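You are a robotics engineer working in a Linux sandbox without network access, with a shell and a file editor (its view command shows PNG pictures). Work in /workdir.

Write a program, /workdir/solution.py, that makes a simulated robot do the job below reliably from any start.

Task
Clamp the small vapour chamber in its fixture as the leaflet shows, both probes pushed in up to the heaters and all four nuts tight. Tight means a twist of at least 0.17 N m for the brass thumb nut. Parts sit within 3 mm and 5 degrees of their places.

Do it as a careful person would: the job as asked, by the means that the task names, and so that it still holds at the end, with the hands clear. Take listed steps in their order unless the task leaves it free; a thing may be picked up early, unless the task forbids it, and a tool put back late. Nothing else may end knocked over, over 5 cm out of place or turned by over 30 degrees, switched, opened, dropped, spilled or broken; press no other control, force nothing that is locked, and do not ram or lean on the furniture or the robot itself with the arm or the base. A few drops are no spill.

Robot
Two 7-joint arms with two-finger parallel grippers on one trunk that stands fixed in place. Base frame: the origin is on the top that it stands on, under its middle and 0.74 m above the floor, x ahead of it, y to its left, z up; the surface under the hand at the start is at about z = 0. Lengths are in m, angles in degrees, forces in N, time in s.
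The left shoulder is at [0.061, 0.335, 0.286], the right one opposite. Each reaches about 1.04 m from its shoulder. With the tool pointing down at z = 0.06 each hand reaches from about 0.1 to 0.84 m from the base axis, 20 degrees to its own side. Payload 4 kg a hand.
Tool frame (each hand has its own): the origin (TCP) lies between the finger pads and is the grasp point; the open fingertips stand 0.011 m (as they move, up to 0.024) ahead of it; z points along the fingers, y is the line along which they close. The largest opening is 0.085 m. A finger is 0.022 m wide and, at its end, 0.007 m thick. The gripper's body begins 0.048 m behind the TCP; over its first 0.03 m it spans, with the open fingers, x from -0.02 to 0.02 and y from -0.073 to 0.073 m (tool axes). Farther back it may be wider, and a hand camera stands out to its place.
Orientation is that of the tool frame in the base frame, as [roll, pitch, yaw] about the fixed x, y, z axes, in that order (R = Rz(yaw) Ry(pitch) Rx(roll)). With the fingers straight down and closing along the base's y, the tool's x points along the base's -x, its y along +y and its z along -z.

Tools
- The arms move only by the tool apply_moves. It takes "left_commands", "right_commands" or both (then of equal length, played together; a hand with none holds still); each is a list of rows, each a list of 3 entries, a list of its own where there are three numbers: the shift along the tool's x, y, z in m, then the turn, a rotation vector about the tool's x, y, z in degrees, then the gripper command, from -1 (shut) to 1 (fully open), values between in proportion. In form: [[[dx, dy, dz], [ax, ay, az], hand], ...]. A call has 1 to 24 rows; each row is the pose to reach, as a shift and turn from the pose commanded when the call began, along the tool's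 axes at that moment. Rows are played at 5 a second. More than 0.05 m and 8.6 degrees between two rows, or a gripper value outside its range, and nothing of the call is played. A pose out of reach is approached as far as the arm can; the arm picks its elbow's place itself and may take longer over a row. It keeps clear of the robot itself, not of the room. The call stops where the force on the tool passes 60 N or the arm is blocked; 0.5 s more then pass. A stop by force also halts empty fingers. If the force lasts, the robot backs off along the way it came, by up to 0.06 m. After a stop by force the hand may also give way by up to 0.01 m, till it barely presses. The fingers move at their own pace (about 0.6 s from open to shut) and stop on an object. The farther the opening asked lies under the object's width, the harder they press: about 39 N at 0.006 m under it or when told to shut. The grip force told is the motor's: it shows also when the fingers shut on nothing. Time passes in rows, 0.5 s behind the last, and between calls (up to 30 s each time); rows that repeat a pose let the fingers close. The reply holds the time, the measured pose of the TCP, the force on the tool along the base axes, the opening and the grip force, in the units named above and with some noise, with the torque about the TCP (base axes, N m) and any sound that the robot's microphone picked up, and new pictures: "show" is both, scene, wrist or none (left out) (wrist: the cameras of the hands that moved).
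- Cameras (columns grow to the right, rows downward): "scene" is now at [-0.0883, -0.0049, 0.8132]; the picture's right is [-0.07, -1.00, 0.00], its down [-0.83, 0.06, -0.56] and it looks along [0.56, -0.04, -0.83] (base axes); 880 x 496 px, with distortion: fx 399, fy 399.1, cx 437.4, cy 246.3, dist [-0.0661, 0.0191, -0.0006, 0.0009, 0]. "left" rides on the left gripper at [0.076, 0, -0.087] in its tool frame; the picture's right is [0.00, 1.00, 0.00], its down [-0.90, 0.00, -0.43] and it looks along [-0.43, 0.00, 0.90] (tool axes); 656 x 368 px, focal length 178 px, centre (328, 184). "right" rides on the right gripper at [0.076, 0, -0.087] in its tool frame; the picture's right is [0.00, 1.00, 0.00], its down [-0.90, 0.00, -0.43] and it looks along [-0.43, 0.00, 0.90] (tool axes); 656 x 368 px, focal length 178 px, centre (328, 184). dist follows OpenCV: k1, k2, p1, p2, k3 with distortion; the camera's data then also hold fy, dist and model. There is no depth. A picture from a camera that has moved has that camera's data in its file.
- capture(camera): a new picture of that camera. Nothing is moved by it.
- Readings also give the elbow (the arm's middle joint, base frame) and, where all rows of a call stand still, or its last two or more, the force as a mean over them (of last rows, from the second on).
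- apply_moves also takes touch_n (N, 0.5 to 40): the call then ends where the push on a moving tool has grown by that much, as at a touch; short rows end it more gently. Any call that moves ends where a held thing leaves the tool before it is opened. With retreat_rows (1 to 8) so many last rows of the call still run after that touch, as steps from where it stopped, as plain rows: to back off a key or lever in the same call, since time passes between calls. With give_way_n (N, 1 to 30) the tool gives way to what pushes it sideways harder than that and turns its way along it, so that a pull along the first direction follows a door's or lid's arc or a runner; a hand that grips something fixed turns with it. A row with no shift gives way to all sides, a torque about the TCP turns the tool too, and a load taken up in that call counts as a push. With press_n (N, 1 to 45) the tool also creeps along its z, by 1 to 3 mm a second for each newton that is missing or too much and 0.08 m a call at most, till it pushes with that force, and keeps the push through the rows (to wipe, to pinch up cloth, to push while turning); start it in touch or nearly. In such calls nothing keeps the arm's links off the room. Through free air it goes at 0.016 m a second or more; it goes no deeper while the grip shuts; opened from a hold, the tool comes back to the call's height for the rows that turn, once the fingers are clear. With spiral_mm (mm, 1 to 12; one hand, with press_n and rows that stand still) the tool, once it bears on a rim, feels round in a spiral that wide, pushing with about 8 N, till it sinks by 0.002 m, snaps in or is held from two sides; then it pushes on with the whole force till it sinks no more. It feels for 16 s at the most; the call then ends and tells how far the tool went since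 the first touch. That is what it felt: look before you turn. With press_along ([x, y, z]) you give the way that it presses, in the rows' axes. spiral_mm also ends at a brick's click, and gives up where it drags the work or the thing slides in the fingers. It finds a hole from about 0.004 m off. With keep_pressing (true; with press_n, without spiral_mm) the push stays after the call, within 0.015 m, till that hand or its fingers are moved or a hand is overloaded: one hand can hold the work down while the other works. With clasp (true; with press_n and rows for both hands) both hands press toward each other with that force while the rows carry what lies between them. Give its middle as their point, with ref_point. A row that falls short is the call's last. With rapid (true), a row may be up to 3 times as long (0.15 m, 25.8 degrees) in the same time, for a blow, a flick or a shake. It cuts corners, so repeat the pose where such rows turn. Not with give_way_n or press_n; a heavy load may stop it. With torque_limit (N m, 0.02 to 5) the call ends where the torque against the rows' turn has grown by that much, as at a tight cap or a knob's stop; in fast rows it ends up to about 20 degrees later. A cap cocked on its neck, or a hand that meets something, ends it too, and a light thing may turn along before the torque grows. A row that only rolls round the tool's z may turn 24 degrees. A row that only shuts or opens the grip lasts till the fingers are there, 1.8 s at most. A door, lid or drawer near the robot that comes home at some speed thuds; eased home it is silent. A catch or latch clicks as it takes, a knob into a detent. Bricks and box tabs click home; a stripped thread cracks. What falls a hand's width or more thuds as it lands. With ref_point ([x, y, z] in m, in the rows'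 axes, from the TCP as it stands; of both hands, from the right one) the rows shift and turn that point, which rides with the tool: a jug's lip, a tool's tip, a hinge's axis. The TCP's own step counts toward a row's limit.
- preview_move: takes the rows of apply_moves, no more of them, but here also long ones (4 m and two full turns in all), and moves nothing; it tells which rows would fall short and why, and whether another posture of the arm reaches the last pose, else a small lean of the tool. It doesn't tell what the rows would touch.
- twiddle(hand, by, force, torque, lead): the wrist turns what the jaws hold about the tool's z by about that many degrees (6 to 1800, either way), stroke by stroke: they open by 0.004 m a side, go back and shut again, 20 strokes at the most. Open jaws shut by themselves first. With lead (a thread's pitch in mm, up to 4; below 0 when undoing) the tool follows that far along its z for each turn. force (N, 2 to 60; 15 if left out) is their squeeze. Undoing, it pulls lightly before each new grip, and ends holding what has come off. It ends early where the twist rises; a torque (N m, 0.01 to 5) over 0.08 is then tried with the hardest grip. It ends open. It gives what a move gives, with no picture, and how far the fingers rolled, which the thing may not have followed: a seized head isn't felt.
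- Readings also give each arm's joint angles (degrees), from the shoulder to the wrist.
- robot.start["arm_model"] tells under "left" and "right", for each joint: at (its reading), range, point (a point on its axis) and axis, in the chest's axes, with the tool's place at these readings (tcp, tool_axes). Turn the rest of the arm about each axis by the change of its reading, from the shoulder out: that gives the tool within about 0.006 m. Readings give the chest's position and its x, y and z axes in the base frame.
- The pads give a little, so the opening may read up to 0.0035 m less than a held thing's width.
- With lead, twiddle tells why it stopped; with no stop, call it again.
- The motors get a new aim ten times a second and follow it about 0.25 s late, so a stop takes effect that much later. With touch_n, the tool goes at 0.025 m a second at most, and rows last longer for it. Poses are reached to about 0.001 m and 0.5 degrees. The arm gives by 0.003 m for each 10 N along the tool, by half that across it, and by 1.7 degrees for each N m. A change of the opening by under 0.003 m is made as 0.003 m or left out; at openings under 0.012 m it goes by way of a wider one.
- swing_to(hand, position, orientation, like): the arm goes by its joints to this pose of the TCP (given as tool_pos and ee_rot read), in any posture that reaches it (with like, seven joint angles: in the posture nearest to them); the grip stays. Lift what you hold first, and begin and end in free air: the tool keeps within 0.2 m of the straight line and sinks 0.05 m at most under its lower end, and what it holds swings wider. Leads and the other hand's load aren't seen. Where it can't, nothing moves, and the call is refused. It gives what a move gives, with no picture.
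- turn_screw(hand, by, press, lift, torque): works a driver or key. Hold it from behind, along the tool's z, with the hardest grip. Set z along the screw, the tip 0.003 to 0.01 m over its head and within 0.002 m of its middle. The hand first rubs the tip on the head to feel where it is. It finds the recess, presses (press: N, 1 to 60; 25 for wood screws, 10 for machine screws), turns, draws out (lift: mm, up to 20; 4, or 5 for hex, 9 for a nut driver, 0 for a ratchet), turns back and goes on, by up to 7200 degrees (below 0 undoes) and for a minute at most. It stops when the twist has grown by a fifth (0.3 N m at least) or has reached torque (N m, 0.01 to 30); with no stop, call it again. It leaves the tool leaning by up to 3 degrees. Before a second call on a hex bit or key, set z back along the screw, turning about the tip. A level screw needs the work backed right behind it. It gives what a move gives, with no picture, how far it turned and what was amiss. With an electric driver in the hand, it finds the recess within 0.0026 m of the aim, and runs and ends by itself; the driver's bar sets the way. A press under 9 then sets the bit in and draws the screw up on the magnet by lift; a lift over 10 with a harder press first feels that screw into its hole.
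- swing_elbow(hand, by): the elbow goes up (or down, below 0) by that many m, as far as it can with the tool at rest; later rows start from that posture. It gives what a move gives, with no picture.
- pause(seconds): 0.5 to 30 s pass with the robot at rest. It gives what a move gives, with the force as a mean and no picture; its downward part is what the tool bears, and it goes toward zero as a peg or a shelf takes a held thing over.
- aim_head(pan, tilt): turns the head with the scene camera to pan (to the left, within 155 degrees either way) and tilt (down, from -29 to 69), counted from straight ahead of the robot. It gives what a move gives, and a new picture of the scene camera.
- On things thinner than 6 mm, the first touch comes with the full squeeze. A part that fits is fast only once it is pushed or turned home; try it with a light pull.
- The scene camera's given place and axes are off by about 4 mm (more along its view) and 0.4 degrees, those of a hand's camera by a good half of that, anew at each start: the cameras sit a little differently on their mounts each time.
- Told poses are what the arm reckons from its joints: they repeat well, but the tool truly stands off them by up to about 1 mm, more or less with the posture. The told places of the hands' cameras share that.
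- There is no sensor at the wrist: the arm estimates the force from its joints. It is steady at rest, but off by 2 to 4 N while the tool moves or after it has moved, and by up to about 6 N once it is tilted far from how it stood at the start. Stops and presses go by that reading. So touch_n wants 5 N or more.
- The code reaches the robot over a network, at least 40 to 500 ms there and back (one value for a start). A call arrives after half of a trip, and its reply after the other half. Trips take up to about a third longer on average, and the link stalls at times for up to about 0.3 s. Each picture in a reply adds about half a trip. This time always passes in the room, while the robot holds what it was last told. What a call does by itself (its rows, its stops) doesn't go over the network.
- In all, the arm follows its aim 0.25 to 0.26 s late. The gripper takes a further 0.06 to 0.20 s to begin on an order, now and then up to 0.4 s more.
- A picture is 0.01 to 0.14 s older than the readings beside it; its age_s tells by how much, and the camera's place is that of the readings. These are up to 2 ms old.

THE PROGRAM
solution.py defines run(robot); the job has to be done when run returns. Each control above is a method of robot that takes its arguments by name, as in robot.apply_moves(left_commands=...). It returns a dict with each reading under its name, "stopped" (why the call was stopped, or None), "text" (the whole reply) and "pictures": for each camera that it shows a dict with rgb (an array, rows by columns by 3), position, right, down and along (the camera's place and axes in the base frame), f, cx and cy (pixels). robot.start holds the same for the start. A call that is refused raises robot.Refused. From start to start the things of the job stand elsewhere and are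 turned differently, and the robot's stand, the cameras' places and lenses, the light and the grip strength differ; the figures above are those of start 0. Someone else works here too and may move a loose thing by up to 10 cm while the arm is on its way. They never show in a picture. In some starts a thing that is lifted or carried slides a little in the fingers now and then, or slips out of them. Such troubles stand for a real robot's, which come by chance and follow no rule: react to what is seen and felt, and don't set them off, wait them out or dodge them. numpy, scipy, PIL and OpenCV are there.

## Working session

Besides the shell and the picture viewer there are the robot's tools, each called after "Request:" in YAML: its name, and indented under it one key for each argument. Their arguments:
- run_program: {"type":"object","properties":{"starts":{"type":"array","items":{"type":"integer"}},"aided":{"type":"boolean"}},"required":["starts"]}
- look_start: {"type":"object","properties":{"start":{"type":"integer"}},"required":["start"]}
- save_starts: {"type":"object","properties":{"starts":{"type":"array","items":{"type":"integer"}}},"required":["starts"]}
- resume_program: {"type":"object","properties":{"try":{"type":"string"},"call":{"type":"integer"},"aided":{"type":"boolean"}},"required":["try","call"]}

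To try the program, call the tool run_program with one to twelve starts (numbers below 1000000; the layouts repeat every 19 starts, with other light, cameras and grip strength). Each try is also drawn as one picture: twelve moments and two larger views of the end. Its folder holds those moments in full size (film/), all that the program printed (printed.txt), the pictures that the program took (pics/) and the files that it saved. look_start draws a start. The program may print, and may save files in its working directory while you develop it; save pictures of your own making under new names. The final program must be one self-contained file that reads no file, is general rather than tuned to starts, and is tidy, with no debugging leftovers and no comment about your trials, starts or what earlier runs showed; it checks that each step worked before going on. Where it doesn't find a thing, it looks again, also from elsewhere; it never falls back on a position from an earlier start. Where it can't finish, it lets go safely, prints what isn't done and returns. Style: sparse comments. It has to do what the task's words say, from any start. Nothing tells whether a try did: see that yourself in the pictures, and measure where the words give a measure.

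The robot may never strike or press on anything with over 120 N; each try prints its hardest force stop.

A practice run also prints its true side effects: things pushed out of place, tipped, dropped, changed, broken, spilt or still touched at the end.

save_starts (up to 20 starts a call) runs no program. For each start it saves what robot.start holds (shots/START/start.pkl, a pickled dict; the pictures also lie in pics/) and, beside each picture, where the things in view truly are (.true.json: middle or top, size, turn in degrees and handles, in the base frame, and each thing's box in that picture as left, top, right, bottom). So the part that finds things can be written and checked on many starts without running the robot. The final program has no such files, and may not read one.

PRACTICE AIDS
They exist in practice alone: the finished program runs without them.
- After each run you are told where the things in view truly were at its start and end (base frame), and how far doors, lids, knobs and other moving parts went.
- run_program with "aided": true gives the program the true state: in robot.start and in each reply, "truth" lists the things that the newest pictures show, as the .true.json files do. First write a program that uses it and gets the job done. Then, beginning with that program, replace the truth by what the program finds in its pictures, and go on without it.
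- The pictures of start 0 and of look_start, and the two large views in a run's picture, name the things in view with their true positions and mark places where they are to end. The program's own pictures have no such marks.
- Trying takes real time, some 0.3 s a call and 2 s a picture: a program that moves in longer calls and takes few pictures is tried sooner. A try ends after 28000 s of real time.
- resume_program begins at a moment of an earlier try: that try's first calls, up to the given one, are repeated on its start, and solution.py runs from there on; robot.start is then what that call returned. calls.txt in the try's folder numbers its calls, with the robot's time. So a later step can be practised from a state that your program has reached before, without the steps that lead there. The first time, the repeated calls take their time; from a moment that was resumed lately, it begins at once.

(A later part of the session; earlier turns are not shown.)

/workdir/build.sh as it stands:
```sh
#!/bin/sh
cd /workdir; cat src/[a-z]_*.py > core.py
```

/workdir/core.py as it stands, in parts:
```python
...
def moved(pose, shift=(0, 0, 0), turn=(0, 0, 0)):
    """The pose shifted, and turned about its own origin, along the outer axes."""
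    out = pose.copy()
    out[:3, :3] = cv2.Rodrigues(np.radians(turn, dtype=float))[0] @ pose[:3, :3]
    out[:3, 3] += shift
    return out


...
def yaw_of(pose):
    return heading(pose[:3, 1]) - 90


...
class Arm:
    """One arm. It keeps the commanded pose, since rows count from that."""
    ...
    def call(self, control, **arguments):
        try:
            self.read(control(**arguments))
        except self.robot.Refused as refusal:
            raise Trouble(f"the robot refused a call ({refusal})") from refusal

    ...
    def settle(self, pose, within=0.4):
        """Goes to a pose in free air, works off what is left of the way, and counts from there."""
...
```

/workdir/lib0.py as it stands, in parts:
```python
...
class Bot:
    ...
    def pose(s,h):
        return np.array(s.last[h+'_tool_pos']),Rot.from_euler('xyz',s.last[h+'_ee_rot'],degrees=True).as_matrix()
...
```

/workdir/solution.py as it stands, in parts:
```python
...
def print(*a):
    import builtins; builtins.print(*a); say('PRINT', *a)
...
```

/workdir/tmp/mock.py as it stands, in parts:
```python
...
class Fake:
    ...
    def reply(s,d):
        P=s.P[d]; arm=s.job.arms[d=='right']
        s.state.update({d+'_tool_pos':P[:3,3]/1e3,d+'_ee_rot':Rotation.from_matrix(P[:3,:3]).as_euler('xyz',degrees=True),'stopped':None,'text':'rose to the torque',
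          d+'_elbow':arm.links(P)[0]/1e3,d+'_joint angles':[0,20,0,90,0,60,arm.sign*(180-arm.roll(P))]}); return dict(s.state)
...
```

```bash
cd /workdir && cat tr.sh; cat tmp/harness.py; ls runs | tail -20; grep -n "twiddle" runs/041_start484/trace.txt | cut -c1-330 | head -80
```

```text
#!/bin/sh
# tr.sh RUN_startS [from to]
f=/workdir/runs/$1/trace.txt
grep -v "\. apply_moves None\|capture None\|as was asked" $f | awk -v a=${2:-0} -v b=${3:-99999} '$1>=a && $1<=b' | sed 's,{"[lr][a-z ]*joints[^]]*\]\},,; s,; the commanded pose is now the measured one,,' | cut -c1-${W:-190}


import pickle, time, sys, traceback
np.set_printoptions(precision=1, suppress=True, linewidth=200)
LOG, STATE = [], {'t': 0.0, 'n': 0}
def print(*a):
    import builtins; builtins.print(*a); say('PRINT', *a)
def say(*a):
    import builtins
    with open('trace.txt', 'a') as f: builtins.print(f"{STATE['n']:4d} {STATE['t']:6.1f}", *a, file=f)
def rel(a, b):
    d = inv(a) @ b
    return np.r_[d[:3, 3], turn_between(np.eye(4), d)]
def brief(x):
    if isinstance(x, Arm): return x.side[0].upper()
    if isinstance(x, Step): return x.name
    if isinstance(x, Part): return f'{x.kind}{x.spot} y{yaw_of(x.pose):.0f} t{tilt_of(x.pose):.0f} s{x.score:.2f} p{x.pixel:.1f}' + 'S' * bool(x.studied)
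    if isinstance(x, Plan): return f'<{brief(x.arm)} c{x.cost:.1f} {brief(x.part)} w{x.grasp.width} t{slant(x.pick@x.grasp.offset):.0f},{slant(x.place@x.grasp.offset):.0f} {x.step.name if x.step else "via"+brief(x.place)}{" ENTERED"*x.entered}>'
    if isinstance(x, np.ndarray) and x.shape == (4, 4): return f'{x[:3, 3]}y{yaw_of(x):.0f}t{tilt_of(x):.0f}'
    if isinstance(x, np.ndarray) and x.size < 8: return str(x)
    if isinstance(x, (str, int, float, bool, np.bool_, type(None))): return str(x)[:12]
    return ''
class Spy:
    def __init__(self, robot): self.r = robot; self.start = robot.start; self.Refused = robot.Refused
    def __getattr__(self, name):
        def call(**k):
            STATE['n'] += 1
            try: r = STATE.get('inject', lambda r, name, k: None)(self.r, name, k) or getattr(self.r, name)(**k)
            except self.r.Refused as e:
                say('REFUSED', name, str(e)[:200]); raise
            STATE['t'] = r.get('time', STATE['t']); STATE['reply'] = r
            odd = {a: b for a, b in r.items() if not a.startswith(('left', 'right', 'chest', 'head', 'time', 'text', 'pictures', 'truth', 'stopped', 'taken'))}
            if name == 'preview_move':
                if 'every row' not in r['text']: say('PREVIEW', r['text'][:220].replace('\n', ' '))
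            elif r.get('stopped') or odd:
                s = 'left' if 'left_commands' in k or k.get('hand') == 'left' else 'right'
                if not ('touch_n' in k and 'as was asked' in str(r['stopped']) and not odd):
                    say('  .', name, str(r.get('stopped'))[:160], str(odd)[:300], r.get(s + '_tool_pos'), r.get(s + '_force'), r.get(s + '_moment'), r.get(s + '_gripper_width'))
            if name in ('swing_to', 'aim_head'): say('  .', name, k)
            return r
        return call
def traced(cls, name, after=None):
    f = getattr(cls, name)
    def g(self, *a, **k):
        t0 = time.process_time()
        try: r = f(self, *a, **k)
        except Trouble as e:
            say('TROUBLE in', name, e); raise
        text = after(self, r, *a) if after else ' '.join(map(brief, a)) + ' -> ' + brief(r)
        if text: say(name, text, f'cpu{time.process_time() - t0:.0f}' * (time.process_time() - t0 > 3))
        return r
    setattr(cls, name, g)
def logged(self, view):
    job = STATE['job']; fr = sys._getframe(2); names = []
    plan = None
    while fr:
        if fr.f_code.co_name not in ('g', 'look', 'call'): names.append(fr.f_code.co_name)
        plan = plan or fr.f_locals.get('plan')
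        fr = fr.f_back
    LOG.append(dict(tag='/'.join(names[:4]), n=STATE['n'], side=self.side, told=view.tool @ CAMERA, pose=view.pose, tool=view.tool, width=self.width,
                    truth=STATE['reply'].get('truth'), fixture=job.bench.fixture, leaflet=job.bench.leaflet, done=[s.name for s in job.bench.done],
                    loose=[(p.kind, p.pose, p.score, p.pixel, p.studied) for p in job.bench.loose],
                    plan=plan and dict(kind=plan.part.kind, pick=plan.pick, place=plan.place, held=plan.held.copy(), step=plan.step and plan.step.name)))
    pickle.dump(LOG, open('log.pkl', 'wb'))
def census(job):
    return ' '.join(f'{k}:' + ','.join(f'{p.score:.1f}' for p in job.bench.candidates(k) if p.score > 0.25) for k in NEEDED)
def instrument():
    traced(Arm, 'look', logged)
    traced(Arm, 'feel', lambda s, r, goal, *a: norm(rel(goal, s.pose)[:3]) > 4.2 and f'{rel(goal, s.pose)} F{s.reply[s.side + "_force"]}')
    traced(Job, 'gauge', lambda s, r, arm: f'{brief(arm)} {brief(s.bench.fixture)} leaflet {brief(s.bench.leaflet)} mount {np.median(arm.mounts, 0)} {census(s)}')
    traced(Job, 'plan', lambda s, r, part, *a: brief(r) if r else 'NONE ' + brief(part))
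    traced(Job, 'agrees', lambda s, r, plan, part, v: (not r or part.score < 0.6) and f'{r} {brief(part)}')
    traced(Job, 'take', lambda s, r, plan: f'w{plan.arm.width:.1f} held {rel(inv(plan.grasp.offset), plan.held)} j{plan.arm.joints.round()}')
    traced(Job, 'check_hold', lambda s, r, plan: norm(rel(inv(plan.grasp.offset), plan.held)) > 1.2 and f'w{plan.arm.width:.1f} {rel(inv(plan.grasp.offset), plan.held)}')
    traced(Job, 'insert', lambda s, r, plan: f'{plan.step.name} {rel(plan.place, plan.arm.pose @ plan.held)}')
    for n in ('glance', 'follow', 'straighten', 'audit', 'nudge'): traced(Job, n)
    for n in ('set_down', 'put_aside', 'screw'): traced(Job, n, lambda *a: '.')
    traced(Job, 'go', lambda *a: None)
    feel = Arm.feel
    def felt(self, goal, *a):
        feel(self, goal, *a); STATE['felt'] = (self.side[0], round((self.pose - goal)[2, 3] - 5, 1), self.reply[self.side + '_force'])
    Arm.feel = felt
    press = Job.press
    def pressed(self, step):
        STATE['felt'] = None; r = press(self, step); say('press', step.name, r, STATE['felt'], sys._getframe(1).f_code.co_name); return r
    Job.press = pressed
    traced(Bench, 'sits', lambda s, r, step, v: None if r or r is None else f'{step.name} False')
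    def studied(s, part, kind, spot, views):
        F = lambda c: apply(inv(s.fixture), c).round()
        near = [f"{F(np.multiply(t['centre'], 1000))}t{t['tilt']}" for t in STATE['reply'].get('truth') or [] if t['name'].endswith(kind) and norm(np.multiply(t['centre'], 1000)[:2] - spot[:2]) < 200]
        mid = part and apply(part.pose, dict(probe=(25, 0, 0), chamber=(7, 0, 0), sink=(0, 0, 12)).get(kind, (0, 0, 0)))
        return f'{kind} {spot} ' + (f'F{F(mid)}t{np.degrees(np.arccos(np.clip(part.pose[2, 2], -1, 1))):.0f} s{part.score:.2f}' if part else 'NONE') + ' TRUTH ' + ' '.join(near)
    traced(Bench, 'study', studied)
    init = Job.__init__
    def keep(self, robot): init(self, robot); STATE['job'] = self
    Job.__init__ = keep
plain_run = run
def run(robot):
    instrument()
    try: plain_run(Spy(robot))
    except Exception: say(traceback.format_exc()); print(traceback.format_exc()[-600:])
    say('END cpu', round(time.process_time()))
036_start317
036_start323
036_start324
036_start332
036_start335
036_start336
036_start342
036_start343
041_start317
041_start404
041_start410
041_start413
041_start428
041_start439
041_start446
041_start450
041_start458
041_start469
041_start484
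041_start494
55: 489  699.9   . twiddle None {'fingers rolled': 880.0, 'strokes': 6} [0.5716, -0.0418, 0.1156] [-1.0, -1.3, -0.5] [0.0, -0.05, -0.06] 0.038
56: 490  771.5   . twiddle None {'fingers rolled': 900.0, 'strokes': 6} [0.5705, -0.0419, 0.1151] [0.2, -0.8, 0.2] [0.11, -0.04, -0.06] 0.0377
57: 491  834.1   . twiddle None {'fingers rolled': 720.0, 'strokes': 5} [0.5718, -0.0419, 0.1158] [1.4, -1.5, -0.3] [0.04, 0.13, -0.02] 0.0371
58: 492  877.4   . twiddle the twist at the wrist rose to the torque asked for {'fingers rolled': 281.0, 'strokes': 4} [0.5713, -0.0422, 0.1166] [-0.2, -0.6, 0.7] [-0.14, -0.09, 0.1] 0.038
63: 527  974.9   . twiddle None {'fingers rolled': 900.0, 'strokes': 6} [0.4483, -0.0981, 0.1138] [0.5, -0.4, -1.1] [-0.02, 0.05, -0.01] 0.0377
64: 528 1046.7   . twiddle None {'fingers rolled': 900.0, 'strokes': 6} [0.4483, -0.0978, 0.1136] [0.6, -0.7, -1.6] [-0.06, -0.04, -0.08] 0.0377
65: 529 1086.7   . twiddle the twist at the wrist rose to the torque asked for {'fingers rolled': 320.0, 'strokes': 4} [0.4469, -0.0978, 0.1139] [0.7, 0.8, -2.1] [-0.2, 0.06, -0.05] 0.0371
70: 563 1182.4   . twiddle None {'fingers rolled': 800.0, 'strokes': 5} [0.5716, -0.0978, 0.1149] [0.5, 0.3, 0.8] [-0.18, 0.09, -0.04] 0.0377
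71: 564 1254.1   . twiddle None {'fingers rolled': 900.0, 'strokes': 6} [0.571, -0.0976, 0.1159] [0.2, 0.1, 0.6] [-0.04, 0.09, -0.09] 0.0377
72: 565 1316.6   . twiddle None {'fingers rolled': 720.0, 'strokes': 5} [0.5704, -0.0978, 0.1166] [0.2, 0.7, 0.9] [-0.24, 0.05, -0.05] 0.0371
73: 566 1352.0   . twiddle None {'fingers rolled': 360.0, 'strokes': 3} [0.57, -0.0989, 0.1168] [-0.6, -0.1, -0.4] [-0.15, -0.01, -0.03] 0.038
74: 567 1368.1   . twiddle the grip shut on nothing {'fingers rolled': 0.0, 'strokes': 0} [0.5707, -0.0967, 0.12] [1.3, -0.5, -0.3] [-0.1, 0.25, 0.14] 0.0
75: 568 1370.1   . twiddle the jaws are shut, and hold nothing {'fingers rolled': 0.0, 'strokes': 0} [0.5707, -0.0966, 0.12] [1.4, -0.3, -0.5] [-0.12, 0.24, 0.15] 0.0
76: 569 1372.2   . twiddle the jaws are shut, and hold nothing {'fingers rolled': 0.0, 'strokes': 0} [0.5707, -0.0966, 0.12] [1.4, -0.4, -0.5] [-0.11, 0.24, 0.14] 0.0
77: 570 1374.3   . twiddle the jaws are shut, and hold nothing {'fingers rolled': 0.0, 'strokes': 0} [0.5707, -0.0966, 0.12] [1.4, -0.4, -0.5] [-0.11, 0.24, 0.15] 0.0
78: 571 1376.4   . twiddle the jaws are shut, and hold nothing {'fingers rolled': 0.0, 'strokes': 0} [0.5707, -0.0966, 0.12] [1.4, -0.4, -0.4] [-0.11, 0.23, 0.15] 0.0
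85: 600 1417.8   . twiddle the twist at the wrist rose to the torque asked for {'fingers rolled': 38.0, 'strokes': 2} [0.5709, -0.0981, 0.1088] [0.3, -1.4, 0.2] [0.14, -0.13, -0.02] 0.038
91: 647 1522.2   . twiddle None {'fingers rolled': 800.0, 'strokes': 5} [0.4476, -0.042, 0.1144] [1.1, -0.5, 0.9] [0.08, 0.21, 0.1] 0.0377
92: 648 1593.8   . twiddle None {'fingers rolled': 900.0, 'strokes': 6} [0.4471, -0.0419, 0.1138] [-0.6, 0.5, -1.8] [-0.28, -0.09, -0.02] 0.0377
93: 649 1672.9   . twiddle None {'fingers rolled': 680.0, 'strokes': 7} [0.4471, -0.0424, 0.1143] [0.5, 0.1, 0.1] [-0.09, 0.17, -0.06] 0.0377
94: 650 1707.5   . twiddle None {'fingers rolled': 360.0, 'strokes': 3} [0.4474, -0.0421, 0.1148] [1.3, -0.3, 1.4] [-0.02, 0.1, -0.08] 0.0377
95: 651 1743.0   . twiddle None {'fingers rolled': 360.0, 'strokes': 3} [0.4465, -0.0417, 0.1165] [1.4, -2.8, 0.2] [0.24, 0.28, -0.02] 0.0368
96: 652 1780.8   . twiddle the grip shut on nothing {'fingers rolled': 130.0, 'strokes': 3} [0.4483, -0.0421, 0.1199] [1.0, -0.6, -1.0] [0.12, 0.27, -0.02] 0.0
97: 653 1782.9   . twiddle the jaws are shut, and hold nothing {'fingers rolled': 0.0, 'strokes': 0} [0.4483, -0.0421, 0.1199] [1.1, -0.5, -1.1] [0.12, 0.29, -0.02] 0.0
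98: 654 1785.0   . twiddle the jaws are shut, and hold nothing {'fingers rolled': 0.0, 'strokes': 0} [0.4483, -0.0421, 0.1199] [1.1, -0.5, -1.2] [0.11, 0.28, -0.02] 0.0
99: 655 1787.1   . twiddle the jaws are shut, and hold nothing {'fingers rolled': 0.0, 'strokes': 0} [0.4483, -0.0421, 0.1199] [1.1, -0.6, -1.1] [0.12, 0.28, -0.02] 0.0
106: 687 1842.5   . twiddle None {'fingers rolled': 360.0, 'strokes': 3} [0.4476, -0.0416, 0.11] [0.0, 0.1, 1.3] [-0.14, 0.03, -0.17] 0.0383
107: 688 1889.2   . twiddle None {'fingers rolled': 360.0, 'strokes': 5} [0.4475, -0.0419, 0.1102] [1.5, -1.3, -1.1] [0.09, 0.15, -0.09] 0.0383
108: 689 1929.8   . twiddle None {'fingers rolled': 360.0, 'strokes': 6} [0.4477, -0.0418, 0.1104] [-0.6, -0.3, -0.1] [-0.11, -0.11, -0.02] 0.0383
109: 690 1942.4   . twiddle the twist at the wrist rose to the torque asked for {'fingers rolled': 17.0, 'strokes': 2} [0.4475, -0.0421, 0.1104] [1.4, -0.9, -0.6] [-0.04, 0.11, -0.07] 0.0377
115: 714 1991.4   . twiddle None {'fingers rolled': 360.0, 'strokes': 3} [0.5713, -0.0416, 0.1085] [0.7, -0.1, -0.4] [-0.08, 0.12, -0.25] 0.0377
116: 715 2027.3   . twiddle None {'fingers rolled': 360.0, 'strokes': 3} [0.5713, -0.0404, 0.1097] [-0.6, -0.8, 0.0] [0.06, -0.07, -0.14] 0.0377
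117: 716 2086.9   . twiddle None {'fingers rolled': 338.0, 'strokes': 7} [0.5716, -0.0425, 0.11] [0.6, -0.6, 0.1] [-0.02, 0.08, -0.07] 0.0371
118: 717 2099.2   . twiddle the twist at the wrist rose to the torque asked for {'fingers rolled': 2.0, 'strokes': 2} [0.5719, -0.042, 0.11] [-0.4, -1.3, -1.2] [0.09, -0.05, -0.02] 0.0377
124: 736 2152.7   . twiddle the twist at the wrist rose to the torque asked for {'fingers rolled': 342.0, 'strokes': 4} [0.4476, -0.0982, 0.1093] [0.7, 1.5, 0.8] [-0.35, 0.02, -0.05] 0.0377
130: 754 2209.4   . twiddle None {'fingers rolled': 360.0, 'strokes': 6} [0.5714, -0.098, 0.1093] [-0.3, 0.3, 0.4] [-0.19, -0.11, -0.05] 0.0368
131: 755 2251.6   . twiddle None {'fingers rolled': 360.0, 'strokes': 4} [0.5712, -0.0973, 0.1106] [-0.2, -1.0, -0.2] [0.01, 0.08, -0.07] 0.038
132: 756 2308.7   . twiddle the twist at the wrist rose to the torque asked for {'fingers rolled': 269.0, 'strokes': 7} [0.5713, -0.0981, 0.1103] [0.6, -1.1, -0.2] [0.06, 0.04, -0.04] 0.0377
138: 774 2366.4   . twiddle the twist at the wrist rose to the torque asked for {'fingers rolled': 282.0, 'strokes': 5} [0.4475, -0.0421, 0.109] [1.1, -0.9, -0.5] [-0.03, 0.12, -0.1] 0.038
144: 794 2411.8   . twiddle None {'fingers rolled': 360.0, 'strokes': 3} [0.5715, -0.0424, 0.1085] [-1.9, -1.1, 1.3] [0.13, -0.14, -0.04] 0.0368
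145: 795 2452.8   . twiddle None {'fingers rolled': 360.0, 'strokes': 4} [0.5712, -0.0417, 0.1087] [1.4, -1.6, 0.0] [0.05, 0.2, -0.09] 0.038
146: 796 2504.1   . twiddle None {'fingers rolled': 360.0, 'strokes': 6} [0.5715, -0.0408, 0.1092] [1.5, -0.1, 0.0] [-0.08, 0.28, -0.08] 0.038
147: 797 2527.9   . twiddle the twist at the wrist rose to the torque asked for {'fingers rolled': 50.0, 'strokes': 3} [0.5718, -0.0421, 0.1097] [1.5, -1.3, -0.7] [0.12, 0.23, -0.14] 0.0377
153: 815 2568.9   . twiddle None {'fingers rolled': 360.0, 'strokes': 3} [0.4467, -0.0981, 0.1095] [1.6, 0.0, -0.2] [-0.19, 0.28, -0.01] 0.038
154: 816 2615.2   . twiddle None {'fingers rolled': 360.0, 'strokes': 6} [0.4472, -0.0981, 0.1098] [0.5, 0.0, -0.3] [-0.07, 0.09, -0.12] 0.038
155: 817 2631.3   . twiddle the twist at the wrist rose to the torque asked for {'fingers rolled': 69.0, 'strokes': 2} [0.4475, -0.0979, 0.1097] [1.0, 0.7, -0.1] [-0.15, 0.14, -0.08] 0.038
161: 832 2681.0   . twiddle None {'fingers rolled': 360.0, 'strokes': 5} [0.5714, -0.0984, 0.1091] [0.2, -0.7, 0.0] [-0.12, 0.02, -0.13] 0.0377
162: 833 2726.2   . twiddle None {'fingers rolled': 360.0, 'strokes': 4} [0.5721, -0.0985, 0.1096] [0.1, -1.6, -0.2] [0.16, 0.08, -0.06] 0.0377
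163: 834 2763.7   . twiddle None {'fingers rolled': 360.0, 'strokes': 4} [0.5707, -0.0977, 0.1102] [0.3, -0.5, -0.8] [-0.07, 0.08, -0.1] 0.0377
164: 835 2775.3   . twiddle the twist at the wrist rose to the torque asked for {'fingers rolled': 2.0, 'strokes': 2} [0.5706, -0.0973, 0.1102] [1.3, -0.4, 0.0] [0.06, 0.3, -0.17] 0.0368
170: 855 2826.9   . twiddle the twist at the wrist rose to the torque asked for {'fingers rolled': 266.0, 'strokes': 4} [0.4481, -0.0426, 0.1086] [1.3, 0.0, -0.5] [-0.15, 0.29, -0.04] 0.038
```

```bash
cd /workdir && for s in 317 410 458 413 450 404; do echo == $s; grep  "twiddle\|insert nut" runs/041_start$s/trace.txt | sed 's/the twist at the wrist rose to the torque asked for/TORQUE/; s/fingers rolled/r/' | cut -c1-150 | head -22; done
```

```text
== 317
 436  692.9 insert nut 1 [-0.5 -0.1  6.1  0.   0.   0. ] 
 437  755.0   . twiddle None {'r': 880.0, 'strokes': 6} [0.4282, 0.0412, 0.114] [0.3, 0.6, -1.7] [-0.25, 0.02, 0.13] 0.0378
 438  826.6   . twiddle None {'r': 900.0, 'strokes': 6} [0.4277, 0.0417, 0.1113] [1.0, 0.5, 0.9] [-0.06, 0.0, 0.12] 0.0371
 439  876.9   . twiddle TORQUE {'r': 399.0, 'strokes': 5} [0.4273, 0.0423, 0.1107] [0.6, -1.3, 0.8] [0.06, 0.04, 0.08] 0.0365
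 489  948.4 insert nut 2 [-0.3  0.3  5.9 -0.2 -0.   0.2] 
 490 1009.8   . twiddle None {'r': 850.0, 'strokes': 6} [0.5529, 0.0968, 0.1133] [1.2, 1.3, -1.2] [-0.46, 0.02, -0.01] 0.0371
 491 1081.1   . twiddle None {'r': 900.0, 'strokes': 6} [0.5524, 0.0983, 0.1114] [2.0, -0.3, 0.2] [0.02, 0.08, -0.04] 0.0371
 492 1132.1   . twiddle TORQUE {'r': 399.0, 'strokes': 5} [0.552, 0.098, 0.1105] [1.6, 1.1, -0.2] [-0.09, -0.04, 0.04] 0.0378
 553 1219.5 insert nut 3 [-0.2  0.4  6.   0.2 -0.1  0.2] 
 554 1282.0   . twiddle None {'r': 900.0, 'strokes': 6} [0.4284, 0.0979, 0.1139] [-2.0, -0.3, -0.5] [0.17, -0.45, 0.13] 0.0378
 555 1341.8   . twiddle None {'r': 790.0, 'strokes': 5} [0.4285, 0.0972, 0.111] [0.6, -0.9, -1.9] [-0.07, -0.09, 0.03] 0.0371
 556 1393.5   . twiddle TORQUE {'r': 450.0, 'strokes': 5} [0.4283, 0.0978, 0.1104] [0.3, -0.8, 0.1] [0.12, -0.24, 0.01] 0.0365
 635 1525.6 insert nut 4 [-0.2  0.2  6.7 -0.1 -0.1 -0.3] 
 636 1587.6   . twiddle None {'r': 870.0, 'strokes': 6} [0.5525, 0.042, 0.113] [0.2, 0.0, -1.2] [0.09, -0.06, 0.11] 0.0381
 637 1659.3   . twiddle None {'r': 890.0, 'strokes': 6} [0.5526, 0.0418, 0.1112] [-0.2, 0.7, 0.7] [0.16, -0.11, 0.22] 0.0378
 638 1709.6   . twiddle TORQUE {'r': 399.0, 'strokes': 5} [0.5526, 0.0418, 0.1104] [-0.2, 1.9, 0.2] [-0.21, -0.07, 0.01] 0.0378
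 650 1725.4 insert nut 1 [ 0.1 -0.6  0.6 -0.  -0.   0.1] 
 651 1752.2   . twiddle None {'r': 360.0, 'strokes': 3} [0.4287, 0.043, 0.1085] [0.4, 1.2, 0.5] [0.14, -0.13, 0.14] 0.0371
 652 1783.6   . twiddle TORQUE {'r': 57.0, 'strokes': 4} [0.4281, 0.042, 0.1087] [0.6, 1.0, -1.1] [-0.13, 0.01, 0.18] 0.0378
 673 1814.3 insert nut 2 [-0.   0.2 -0.7  0.1 -0.1  0. ] 
 674 1827.1   . twiddle TORQUE {'r': 2.0, 'strokes': 2} [0.5527, 0.0991, 0.1083] [0.3, -0.6, 0.7] [0.26, -0.27, 0.04] 0.0378
 689 1845.7 insert nut 3 [-0.4  0.   0.1 -0.  -0.1 -0.2] 
== 410
 346  544.2 insert nut 1 [-0.9  0.4  6.5 -0.  -0.1 -0.2] 
 347  605.9   . twiddle None {'r': 870.0, 'strokes': 6} [0.3421, 0.072, 0.1124] [-0.4, -1.4, 1.2] [0.23, -0.16, -0.27] 0.0372
 348  677.4   . twiddle None {'r': 900.0, 'strokes': 6} [0.3426, 0.0724, 0.1115] [-0.8, -0.9, 1.4] [0.06, -0.07, -0.11] 0.0372
 349  738.9   . twiddle TORQUE {'r': 455.0, 'strokes': 7} [0.3422, 0.0719, 0.1111] [-2.1, -1.4, -0.7] [0.12, -0.31, -0.01] 0.0369
 368  763.9 insert nut 2 [-0.9  0.5  6.7 -0.1  0.1 -0. ] 
 369  825.7   . twiddle None {'r': 890.0, 'strokes': 6} [0.3987, -0.0518, 0.1128] [-2.5, 1.7, 0.6] [-0.19, -0.46, -0.15] 0.0372
 370  897.4   . twiddle None {'r': 900.0, 'strokes': 6} [0.3978, -0.0516, 0.1107] [-1.4, -1.9, 0.4] [0.18, -0.19, -0.01] 0.0372
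 371  967.8   . twiddle None {'r': 484.0, 'strokes': 8} [0.3981, -0.0517, 0.1093] [-1.9, 0.0, -1.5] [0.06, -0.24, -0.05] 0.0376
 372  979.3   . twiddle TORQUE {'r': 1.0, 'strokes': 2} [0.3982, -0.0519, 0.109] [-1.9, 0.5, -0.1] [0.01, -0.43, -0.03] 0.0376
 397 1016.7 insert nut 3 [-0.7 -0.3  6.5 -0.3  0.  -0. ] 
 398 1079.0   . twiddle None {'r': 880.0, 'strokes': 6} [0.3984, 0.0723, 0.1142] [0.6, -0.2, 0.5] [0.05, 0.1, 0.05] 0.038
 399 1150.8   . twiddle None {'r': 900.0, 'strokes': 6} [0.3985, 0.0725, 0.112] [0.2, -0.4, 1.1] [0.03, 0.06, 0.09] 0.038
 400 1201.3   . twiddle TORQUE {'r': 399.0, 'strokes': 5} [0.3983, 0.0722, 0.1113] [0.1, -0.4, 0.7] [0.0, -0.06, 0.02] 0.0376
 422 1229.0 insert nut 4 [-0.6  0.6  6.4  0.   0.2 -0. ] 
 423 1291.2   . twiddle None {'r': 900.0, 'strokes': 6} [0.3423, -0.0515, 0.1132] [-0.1, -0.6, 0.2] [-0.02, -0.08, 0.07] 0.0372
 424 1351.0   . twiddle None {'r': 800.0, 'strokes': 5} [0.3422, -0.0521, 0.1108] [0.0, 0.2, 0.5] [-0.06, -0.01, 0.17] 0.0376
 425 1425.2   . twiddle None {'r': 561.0, 'strokes': 8} [0.3424, -0.0517, 0.1093] [-1.4, 0.0, -0.8] [-0.11, -0.19, 0.03] 0.0376
 426 1438.6   . twiddle TORQUE {'r': 29.0, 'strokes': 2} [0.3428, -0.0521, 0.1091] [0.5, -0.5, 0.0] [0.02, 0.05, 0.09] 0.0369
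 441 1459.7 insert nut 1 [-0.1  0.4  0.   0.1 -0.  -0.1] 
 442 1472.7   . twiddle TORQUE {'r': 16.0, 'strokes': 2} [0.3422, 0.0724, 0.1092] [-1.2, -0.7, 0.6] [0.02, -0.17, 0.12] 0.0376
 454 1485.9 insert nut 2 [-0.5  0.6  0.2  0.1  0.1 -0.3] 
 455 1498.1   . twiddle TORQUE {'r': 2.0, 'strokes': 2} [0.3981, -0.0515, 0.1095] [0.2, 0.0, 1.0] [-0.12, -0.06, 0.09] 0.0376
== 458
 329  554.4 insert nut 1 [-0.2 -0.2  6.4 -0.  -0.   0.2] 
 330  616.7   . twiddle None {'r': 900.0, 'strokes': 6} [0.3421, 0.0723, 0.1131] [1.3, 0.3, -1.4] [-0.21, 0.4, 0.14] 0.0372
 331  676.8   . twiddle None {'r': 800.0, 'strokes': 5} [0.3423, 0.0717, 0.1112] [0.0, 1.7, -4.0] [-0.38, 0.23, 0.16] 0.0372
 332  728.5   . twiddle TORQUE {'r': 450.0, 'strokes': 5} [0.3425, 0.0727, 0.1108] [-0.8, -0.8, -4.3] [-0.18, 0.02, 0.19] 0.0363
 357  766.1 insert nut 2 [-0.7  0.1  6.9  0.   0.2 -0.2] 
 358  827.7   . twiddle None {'r': 890.0, 'strokes': 6} [0.3978, -0.0521, 0.1143] [0.3, 1.7, 0.8] [-0.2, 0.01, 0.15] 0.0372
 359  899.3   . twiddle None {'r': 900.0, 'strokes': 6} [0.3982, -0.0518, 0.1103] [0.6, 0.1, 2.0] [0.02, 0.2, -0.02] 0.0372
 360  947.7   . twiddle TORQUE {'r': 372.0, 'strokes': 5} [0.3973, -0.052, 0.1095] [2.4, 1.3, 1.0] [-0.07, 0.43, 0.01] 0.0363
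 380  978.8 insert nut 3 [ 0.4 -0.1  6.5  0.1 -0.2 -0.1] 
 381 1041.5   . twiddle None {'r': 900.0, 'strokes': 6} [0.3979, 0.0723, 0.1127] [3.3, 0.6, 1.2] [0.05, 0.53, 0.09] 0.0381
 382 1103.5   . twiddle None {'r': 870.0, 'strokes': 6} [0.3978, 0.0718, 0.111] [0.6, 0.6, 0.1] [-0.1, 0.28, -0.01] 0.0375
 383 1154.3   . twiddle TORQUE {'r': 399.0, 'strokes': 5} [0.3983, 0.0723, 0.1099] [1.0, 1.5, 0.2] [-0.12, 0.11, 0.01] 0.0372
 405 1183.6 insert nut 4 [-1.   0.4  6.3 -0.1  0.  -0.5] 
 406 1246.1   . twiddle None {'r': 890.0, 'strokes': 6} [0.3422, -0.0522, 0.1131] [2.8, 0.5, 0.2] [-0.03, 0.51, -0.02] 0.0375
 407 1318.0   . twiddle None {'r': 900.0, 'strokes': 6} [0.3416, -0.052, 0.1101] [2.9, 0.7, 0.4] [-0.19, 0.49, 0.09] 0.0372
 408 1367.0   . twiddle TORQUE {'r': 373.0, 'strokes': 5} [0.3421, -0.052, 0.1084] [0.6, 0.4, 0.9] [-0.12, 0.32, -0.04] 0.0372
 420 1383.3 insert nut 1 [-0.1  0.4  0.3  0.   0.2 -0.4] 
 421 1412.1   . twiddle TORQUE {'r': 251.0, 'strokes': 4} [0.3421, 0.0723, 0.1096] [2.6, 1.0, 0.1] [-0.12, 0.44, 0.02] 0.0375
 433 1427.5 insert nut 2 [-0.1  0.6  0.   0.1 -0.  -0.1] 
 434 1439.2   . twiddle TORQUE {'r': 2.0, 'strokes': 2} [0.3975, -0.0527, 0.1086] [1.4, 2.2, 0.2] [-0.33, 0.33, 0.03] 0.0372
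 446 1452.7 insert nut 3 [-0.2  0.4  0.3 -0.1 -0.1  0. ] 
 447 1483.6   . twiddle TORQUE {'r': 240.0, 'strokes': 4} [0.3981, 0.0721, 0.1091] [2.4, 0.2, 0.1] [-0.09, 0.47, 0.04] 0.0372
== 413
 321  478.3 insert nut 1 [-0.4  0.3  6.1 -0.2  0.1 -0.1] 
 322  539.5   . twiddle None {'r': 860.0, 'strokes': 6} [0.3422, 0.1221, 0.1124] [2.3, 2.1, 1.2] [-0.3, 0.36, -0.02] 0.0376
 323  611.2   . twiddle None {'r': 900.0, 'strokes': 6} [0.342, 0.1222, 0.1099] [0.8, 3.3, 0.9] [-0.41, 0.26, -0.12] 0.0373
 324  661.5   . twiddle TORQUE {'r': 399.0, 'strokes': 5} [0.3417, 0.1219, 0.1088] [0.8, 3.3, -1.9] [-0.47, 0.15, -0.04] 0.0373
 347  690.5 insert nut 2 [-0.4  0.1  5.9  0.1 -0.1 -0.3] 
 348  752.3   . twiddle None {'r': 880.0, 'strokes': 6} [0.3979, -0.0022, 0.1131] [0.7, 2.1, 0.1] [-0.25, 0.11, -0.08] 0.038
 349  811.7   . twiddle None {'r': 730.0, 'strokes': 5} [0.3982, -0.0024, 0.1114] [0.6, 3.1, -0.9] [-0.42, 0.18, -0.14] 0.038
 350  873.4   . twiddle TORQUE {'r': 552.0, 'strokes': 6} [0.3987, -0.0021, 0.1099] [0.6, 1.2, 0.1] [-0.28, 0.18, -0.15] 0.0376
 371  900.9 insert nut 3 [-0.4  0.1  6.2 -0.1  0.2  0. ] 
 372  962.1   . twiddle None {'r': 860.0, 'strokes': 6} [0.3985, 0.1224, 0.1138] [-1.0, 2.5, -0.5] [-0.39, 0.03, -0.1] 0.0373
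 373 1033.4   . twiddle None {'r': 900.0, 'strokes': 6} [0.3981, 0.122, 0.1117] [2.0, 1.8, -0.2] [-0.27, 0.44, 0.01] 0.0373
 374 1083.6   . twiddle TORQUE {'r': 399.0, 'strokes': 5} [0.3977, 0.122, 0.1109] [0.8, 2.1, 0.2] [-0.29, 0.31, -0.18] 0.0373
 395 1111.2 insert nut 4 [-0.6  0.2  6.3  0.1  0.1 -0.2] 
 396 1172.2   . twiddle None {'r': 880.0, 'strokes': 6} [0.3426, -0.0021, 0.1144] [0.2, 0.5, -0.4] [-0.15, 0.09, -0.17] 0.0373
 397 1244.2   . twiddle None {'r': 900.0, 'strokes': 6} [0.3418, -0.0024, 0.1134] [1.4, 4.5, 0.5] [-0.61, 0.27, -0.21] 0.0373
 398 1292.4   . twiddle TORQUE {'r': 373.0, 'strokes': 5} [0.3424, -0.0024, 0.1123] [0.3, 2.4, 0.4] [-0.44, 0.1, -0.14] 0.0373
 414 1314.6 insert nut 1 [-0.3 -0.5  0.3 -0.1  0.3  0.1] 
 415 1325.7   . twiddle TORQUE {'r': 2.0, 'strokes': 2} [0.3422, 0.1212, 0.1095] [-0.2, -0.9, 2.6] [0.01, 0.09, 0.16] 0.0373
 427 1339.7 insert nut 2 [-0.4  0.   0.1  0.  -0.1  0.2] 
 428 1354.8   . twiddle TORQUE {'r': 60.0, 'strokes': 3} [0.3986, -0.0023, 0.1087] [0.2, 2.2, -1.4] [-0.41, 0.18, 0.19] 0.0364
 440 1367.2 insert nut 3 [-0.2 -0.3  0.2 -0.3 -0.1 -0. ] 
 441 1381.8   . twiddle TORQUE {'r': 72.0, 'strokes': 3} [0.3982, 0.1224, 0.1095] [0.2, -0.1, -0.6] [0.06, 0.16, 0.17] 0.0376
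== 450
 459  607.7 insert nut 1 [-0.4  0.2  5.9  0.3 -0.2 -0.1] 
 460  669.5   . twiddle None {'r': 880.0, 'strokes': 6} [0.4293, 0.0419, 0.1126] [0.5, 3.9, 2.1] [-0.67, 0.28, -0.04] 0.0376
 461  740.9   . twiddle None {'r': 900.0, 'strokes': 6} [0.4294, 0.0421, 0.1094] [0.1, 2.6, 0.5] [-0.3, -0.07, -0.22] 0.0376
 462  809.9   . twiddle None {'r': 642.0, 'strokes': 6} [0.429, 0.0415, 0.1075] [1.3, 0.6, 2.8] [-0.19, 0.26, 0.02] 0.0376
 463  842.4   . twiddle TORQUE {'r': 270.0, 'strokes': 4} [0.4289, 0.0422, 0.1082] [2.6, 1.0, 1.4] [-0.24, 0.56, 0.01] 0.0372
 530  929.5 insert nut 2 [ 0.2  0.2  5.8 -0.  -0.1 -0.1] 
 531  991.7   . twiddle None {'r': 900.0, 'strokes': 6} [0.5535, 0.0979, 0.1133] [2.0, 0.7, 1.0] [-0.13, 0.36, -0.23] 0.0376
 532 1053.5   . twiddle None {'r': 850.0, 'strokes': 6} [0.5535, 0.0984, 0.11] [0.2, -1.4, 1.4] [0.12, 0.09, -0.05] 0.0376
 533 1116.8   . twiddle None {'r': 720.0, 'strokes': 5} [0.5546, 0.0979, 0.108] [1.1, 1.4, 1.7] [-0.19, 0.18, -0.21] 0.0372
 534 1161.9   . twiddle None {'r': 360.0, 'strokes': 4} [0.5531, 0.0984, 0.1077] [0.2, 3.1, 1.8] [-0.49, 0.02, 0.05] 0.038
 535 1202.8   . twiddle TORQUE {'r': 295.0, 'strokes': 4} [0.5539, 0.0985, 0.1085] [2.5, 0.4, 1.4] [-0.04, 0.49, -0.08] 0.0376
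 595 1271.3 insert nut 3 [-0.3  0.1  5.8 -0.1 -0.   0.1] 
 596 1333.7   . twiddle None {'r': 900.0, 'strokes': 6} [0.4286, 0.0978, 0.1123] [1.6, 0.8, 1.9] [-0.13, 0.43, -0.14] 0.0376
 597 1393.2   . twiddle None {'r': 790.0, 'strokes': 5} [0.4295, 0.098, 0.1091] [0.2, 1.0, 2.3] [-0.09, 0.16, -0.11] 0.0376
 598 1456.5   . twiddle None {'r': 720.0, 'strokes': 5} [0.4296, 0.0978, 0.1077] [0.3, 2.3, 2.5] [-0.44, 0.15, -0.12] 0.0376
 599 1501.7   . twiddle None {'r': 360.0, 'strokes': 4} [0.4294, 0.0972, 0.1078] [0.1, 1.2, 2.4] [-0.28, 0.01, -0.09] 0.0376
 600 1547.4   . twiddle None {'r': 360.0, 'strokes': 6} [0.4288, 0.0981, 0.1082] [1.4, 1.0, 2.4] [-0.33, 0.22, -0.18] 0.0369
 601 1601.6   . twiddle None {'r': 360.0, 'strokes': 7} [0.4289, 0.0975, 0.1089] [0.6, 2.5, 1.3] [-0.38, -0.04, -0.19] 0.0376
 602 1627.6   . twiddle TORQUE {'r': 90.0, 'strokes': 3} [0.4293, 0.0971, 0.1086] [1.0, -0.8, 1.9] [-0.06, 0.11, 0.0] 0.0376
 648 1696.2 insert nut 4 [-1.  -0.3  6.5 -0.2  0.4  0.1] 
 649 1758.1   . twiddle None {'r': 870.0, 'strokes': 6} [0.5525, 0.0421, 0.1138] [1.7, 0.6, -1.1] [-0.21, 0.37, 0.04] 0.0376
 650 1829.6   . twiddle None {'r': 890.0, 'strokes': 6} [0.5515, 0.0419, 0.1117] [1.1, 0.6, 0.1] [-0.2, 0.37, -0.07] 0.0376
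== 404
 343  506.3 insert nut 1 [-0.2 -0.   6.7 -0.   0.1  0.1] 
 344  567.0   . twiddle None {'r': 810.0, 'strokes': 6} [0.2917, -0.0283, 0.1139] [0.2, 0.1, 0.2] [0.25, -0.18, 0.12] 0.0376
 345  637.5   . twiddle None {'r': 900.0, 'strokes': 6} [0.292, -0.0285, 0.1116] [0.3, 0.2, 0.1] [0.19, 0.09, 0.1] 0.0376
 346  700.8   . twiddle None {'r': 720.0, 'strokes': 5} [0.2924, -0.0285, 0.1106] [1.3, -1.2, -0.5] [0.34, 0.01, -0.02] 0.0373
 347  744.9   . twiddle None {'r': 360.0, 'strokes': 5} [0.2923, -0.0279, 0.112] [-0.1, 0.1, -0.2] [0.21, -0.14, -0.01] 0.038
 348  791.1   . twiddle None {'r': 360.0, 'strokes': 5} [0.2923, -0.028, 0.1135] [0.6, -0.4, 0.4] [0.27, 0.13, 0.14] 0.038
 349  827.1   . twiddle None {'r': 360.0, 'strokes': 5} [0.2923, -0.0273, 0.1141] [0.2, 0.3, 0.5] [0.19, 0.02, 0.01] 0.0376
 350  858.7   . twiddle TORQUE {'r': 64.0, 'strokes': 4} [0.2922, -0.0275, 0.1142] [1.2, -1.6, 0.1] [0.42, 0.09, 0.09] 0.0376
 368  880.6 insert nut 2 [-0.4  0.3  6.3 -0.1 -0.   0.1] 
 369  942.5   . twiddle None {'r': 880.0, 'strokes': 6} [0.3476, -0.1516, 0.1135] [1.1, -0.4, -0.3] [0.26, 0.28, -0.03] 0.038
 370 1014.7   . twiddle None {'r': 900.0, 'strokes': 6} [0.348, -0.1517, 0.1116] [1.5, 0.3, 1.0] [0.13, 0.29, -0.07] 0.038
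 371 1079.2   . twiddle None {'r': 462.0, 'strokes': 6} [0.3479, -0.1518, 0.1108] [-0.1, 0.0, 0.2] [0.05, -0.12, -0.18] 0.0376
 372 1115.0   . twiddle None {'r': 360.0, 'strokes': 4} [0.3479, -0.1521, 0.1111] [0.7, 0.1, 1.5] [0.21, 0.05, -0.17] 0.0376
 373 1168.7   . twiddle None {'r': 360.0, 'strokes': 6} [0.348, -0.1516, 0.1113] [0.3, 0.4, 0.9] [0.1, -0.06, -0.04] 0.038
 374 1231.6   . twiddle None {'r': 360.0, 'strokes': 8} [0.3472, -0.1517, 0.1117] [0.8, -0.5, 0.8] [0.23, 0.0, 0.05] 0.0373
 375 1267.1   . twiddle None {'r': 360.0, 'strokes': 4} [0.3475, -0.1522, 0.112] [0.4, 1.1, 0.7] [-0.06, -0.04, -0.06] 0.038
 376 1279.5   . twiddle TORQUE {'r': 22.0, 'strokes': 2} [0.348, -0.1522, 0.1117] [0.2, 0.3, 0.7] [0.14, 0.0, -0.13] 0.0376
 412 1330.3 insert nut 3 [-0.1  0.1  6.2 -0.  -0.   0.2] 
 413 1391.6   . twiddle None {'r': 900.0, 'strokes': 6} [0.348, -0.028, 0.1121] [0.5, 0.5, 1.0] [0.13, 0.06, -0.08] 0.0376
 414 1451.6   . twiddle None {'r': 800.0, 'strokes': 5} [0.3475, -0.0281, 0.1104] [0.1, 0.0, 1.4] [0.25, -0.01, -0.03] 0.0376
 415 1513.1   . twiddle None {'r': 531.0, 'strokes': 6} [0.3478, -0.0276, 0.1098] [-0.3, 0.3, -0.7] [0.16, -0.18, -0.12] 0.0376
 416 1550.3   . twiddle None {'r': 360.0, 'strokes': 3} [0.3479, -0.0276, 0.1112] [0.1, -0.4, -0.2] [0.24, -0.03, -0.03] 0.0376
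```

```bash
cd /workdir && ls runs/041_start484; sed -n 560,570p runs/041_start484/calls.txt | cut -c1-300; sed -n 283,303p src/f_job.py
```

```text
calls.txt
film
film.png
log.pkl
pics
printed.txt
solution.py
trace.txt
560 1121.5 s apply_moves
561 1122.5 s apply_moves
562 1123.6 s apply_moves
563 1182.4 s twiddle
564 1254.1 s twiddle
565 1316.6 s twiddle
566 1352.0 s twiddle
567 1368.1 s twiddle
568 1370.1 s twiddle
569 1372.2 s twiddle
570 1374.3 s twiddle
                    if cost < bound - 2:
                        put, place = self.best_place(arm, part, pick, grasp, places)
                        if cost + put < bound:
                            best, bound = Plan(cost + put, arm, part, grasp, pick, place), cost + put
            if best:
                return best
        return None

    def best_place(self, arm, part, pick, grasp, places):
        room, roll, found = self.room(arm, part), arm.roll(pick @ grasp.offset), []
        for n, place in enumerate(places):
            found += [(cost + n / 8 + abs(arm.roll(twin @ grasp.offset) - roll) / 100, twin)
                      for cost, twin in options(arm, part.kind, place, grasp, grasp.opening, room)]
            if len(found) > 6:
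                break
        return min(found, key=lambda f: f[0], default=(np.inf, None))

    def hover(self, plan):
        """Where the tool pauses before the part goes into its place."""
        before = self.bench.way(plan.step) * (plan.step.depth + 10) if plan.step else LIFT * Z
        return moved(plan.place @ inv(plan.held), before)
```

```bash
cd /workdir && sh build.sh && cat > tmp/tw1.py <<'EOF'


def run(robot):
    robot.start['arm_model']=dict(left=dict(point=[0,[.0607,.3353,0]]),right=dict(point=[0,[.0607,-.3353,0]]))
    robot.start.setdefault('chest position',[0.0001,0,0.2858])
    arm = Arm(robot, 'right')
    p0 = arm.pose.copy()
    print('start', p0[:3,3], yaw_of(p0), arm.width)
    def state():
        r = robot.capture(camera='right')
        ts = [t for t in r.get('truth') or [] if 'nut' in t['name'] and norm(np.multiply(t['centre'],1000)[:2]-p0[:2,3])<8]
        return [(t['centre'], {k:v for k,v in t.items() if k in ('turn','yaw','tilt')}) for t in ts]
    rolled = 0
    def tw(by, torque, **k):
        nonlocal rolled
        arm.call(robot.twiddle, hand='right', by=by, lead=1.0, torque=torque, **k)
        arm.aim, arm.opening = arm.pose, arm.width
        r = arm.reply; rolled += r['fingers rolled']
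        print(by, torque, k, r['stopped'], r['fingers rolled'], r['strokes'], arm.pose[:3,3].round(1), round(yaw_of(arm.pose)), round(arm.width,1), r['time'], state())
        arm.settle(moved(p0, -min(6.2, rolled/360)*Z), 0.5)
    print(state())
    for i in range(3): tw(900, 0.3)
    tw(360, 0.3)
    for i in range(2): tw(120, 0.3, force=60)
    for t in (0.26,0.23,0.2): tw(120, t, force=60)
    print(arm.reply['text'])
EOF
cat core.py tmp/tw1.py > solution.py
```

```text
(no output)
```

Request:
resume_program:
  try: "041_start484"
  call: 562
  aided: true

```text
start 484: the program ran to its end; ended at 1491 s after 41 calls; force stops 0; side effects: none; picture: runs/042_start484/film.png
truly, at the start (base frame, m): heater cradle middle [0.9, 0.09, 0.009], turned 70.0 degrees; copper heater middle [0.724, -0.187, 0.012], turned -160.0 degrees; thermocouple probe middle [0.338, 0.128, 0.008], turned 18.0 degrees; copper heater middle [0.676, 0.107, 0.012], turned 100.0 degrees; thermocouple probe middle [0.058, -0.125, 0.008], turned 85.0 degrees; small vapour chamber middle [0.683, -0.005, 0.002], turned 150.0 degrees; flanged heat sink middle [0.833, -0.114, 0.016], turned 65.0 degrees; spacer sleeve middle [0.562, -0.16, 0.013], turned -123.0 degrees; spacer sleeve middle [0.171, -0.053, 0.013], turned -153.0 degrees; spacer sleeve middle [0.256, -0.067, 0.013], turned -178.0 degrees; spacer sleeve middle [0.128, -0.062, 0.013], turned 114.0 degrees; brass thumb nut middle [0.228, -0.116, 0.009], turned -96.0 degrees; brass thumb nut middle [0.43, 0.166, 0.009], turned -68.0 degrees; brass thumb nut middle [0.372, -0.068, 0.009], turned 101.0 degrees; brass thumb nut middle [0.391, 0.034, 0.009], turned -78.0 degrees; test stack leaflet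 middle [0.474, -0.304, 0.133], turned 177.0 degrees
truly, at the end (base frame, m): heater cradle middle [0.51, -0.07, 0.021], turned 0.0 degrees; copper heater middle [0.53, -0.071, 0.029], turned 180.0 degrees; thermocouple probe middle [0.53, -0.021, 0.02], turned 180.0 degrees; copper heater middle [0.49, -0.071, 0.029], turned 90.0 degrees; thermocouple probe middle [0.49, -0.021, 0.02], turned 180.0 degrees; small vapour chamber middle [0.503, -0.07, 0.043], turned -180.0 degrees; flanged heat sink middle [0.509, -0.071, 0.061], turned 0.0 degrees; spacer sleeve middle [0.572, -0.042, 0.066], turned -32.0 degrees; spacer sleeve middle [0.572, -0.098, 0.066], turned 176.0 degrees; spacer sleeve middle [0.447, -0.098, 0.066], turned 137.0 degrees; spacer sleeve middle [0.448, -0.041, 0.066], turned 69.0 degrees; brass thumb nut middle [0.228, -0.116, 0.009], turned -96.0 degrees; brass thumb nut middle [0.572, -0.098, 0.088], turned -110.0 degrees; brass thumb nut middle [0.572, -0.042, 0.088], turned 75.0 degrees; brass thumb nut middle [0.448, -0.098, 0.088], turned -78.0 degrees; test stack leaflet middle [0.474, -0.304, 0.133], turned 177.0 degrees
start [571.4 -98.6 114.9] -269.7998254669862 24.9
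[([0.572, -0.098, 0.094], {'yaw': -99.0, 'tilt': 0})]
900 0.3 {} None 800.0 5 [571.9 -97.7 114.7] 11 37.7 1183.4 [([0.572, -0.098, 0.091], {'yaw': 178.0, 'tilt': 0})]
900 0.3 {} None 800.0 5 [571.6 -97.9 112.2] 10 38.0 1249.8 [([0.572, -0.098, 0.089], {'yaw': 98.0, 'tilt': 0})]
900 0.3 {} the twist at the wrist rose to the torque asked for 644.0 6 [571.1 -97.5 111.1] -220 38.0 1321.4 [([0.572, -0.098, 0.088], {'yaw': -106.0, 'tilt': 0})]
360 0.3 {} the twist at the wrist rose to the torque asked for 249.0 5 [570.6 -97.8 108.9] -159 36.8 1366.8 [([0.572, -0.098, 0.088], {'yaw': -109.0, 'tilt': 0})]
120 0.3 {'force': 60} None 120.0 4 [572.2 -97.6 108.7] 32 38.0 1406.7 [([0.572, -0.098, 0.088], {'yaw': -109.0, 'tilt': 0})]
120 0.3 {'force': 60} None 120.0 3 [571.  -98.2 108.8] 31 38.0 1435.6 [([0.572, -0.098, 0.088], {'yaw': -110.0, 'tilt': 0})]
120 0.26 {'force': 60} the twist at the wrist rose to the torque asked for 38.0 2 [571.1 -99.2 108.6] 53 37.7 1453.7 [([0.572, -0.098, 0.088], {'yaw': -110.0, 'tilt': 0})]
120 0.23 {'force': 60} the twist at the wrist rose to the torque asked for 1.0 2 [571.4 -99.  108. ] 82 37.7 1471.4 [([0.572, -0.098, 0.088], {'yaw': -110.0, 'tilt': 0})]
120 0.2 {'force': 60} the twist at the wrist rose to the torque asked for 2.0 2 [571.6 -98.  108.2] 83 37.7 1488.4 [([0.572, -0.098, 0.088], {'yaw': -110.0, 'tilt': 0})]
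time: 1490.5
left_tool_pos: [0.4309, 0.5598, 0.3704]
left_ee_rot: [-179.9, -0.2, 29.8]
left_force: [0.2, -0.5, 0.6]
left_moment: [0.25, -0.01, -0.31]
left_gripper_width: 0.0853
left_finger_force: 0.1
left_joint angles: [-10.0, 17.6, 31.9, 75.8, -9.2, 89.0, 11.0]
left_elbow: [0.1878, 0.359, 0.6861]
right_tool_pos: [0.5715, -0.0988, 0.108]
right_ee_rot: [179.9, 0.0, -90.0]
right_force: [0.7, -0.1, 1.0]
right_moment: [-0.12, 0.04, -0.1]
right_gripper_width: 0.0377
right_finger_force: 0.1
right_joint angles: [36.5, 45.8, 22.8, 78.1, -18.8, 60.0, -100.4]
right_elbow: [0.307, -0.1539, 0.578]
right joints allow a turn about the tool's z of: [100.0, -330.0]
chest position: [-0.0001, 0.0, 0.2859]
chest axes: [[1.0, 0.0, 0.0], [0.0, 1.0, 0.0], [0.0, 0.0, 1.0]]
head pan, tilt: [0.6, 59.6]
```

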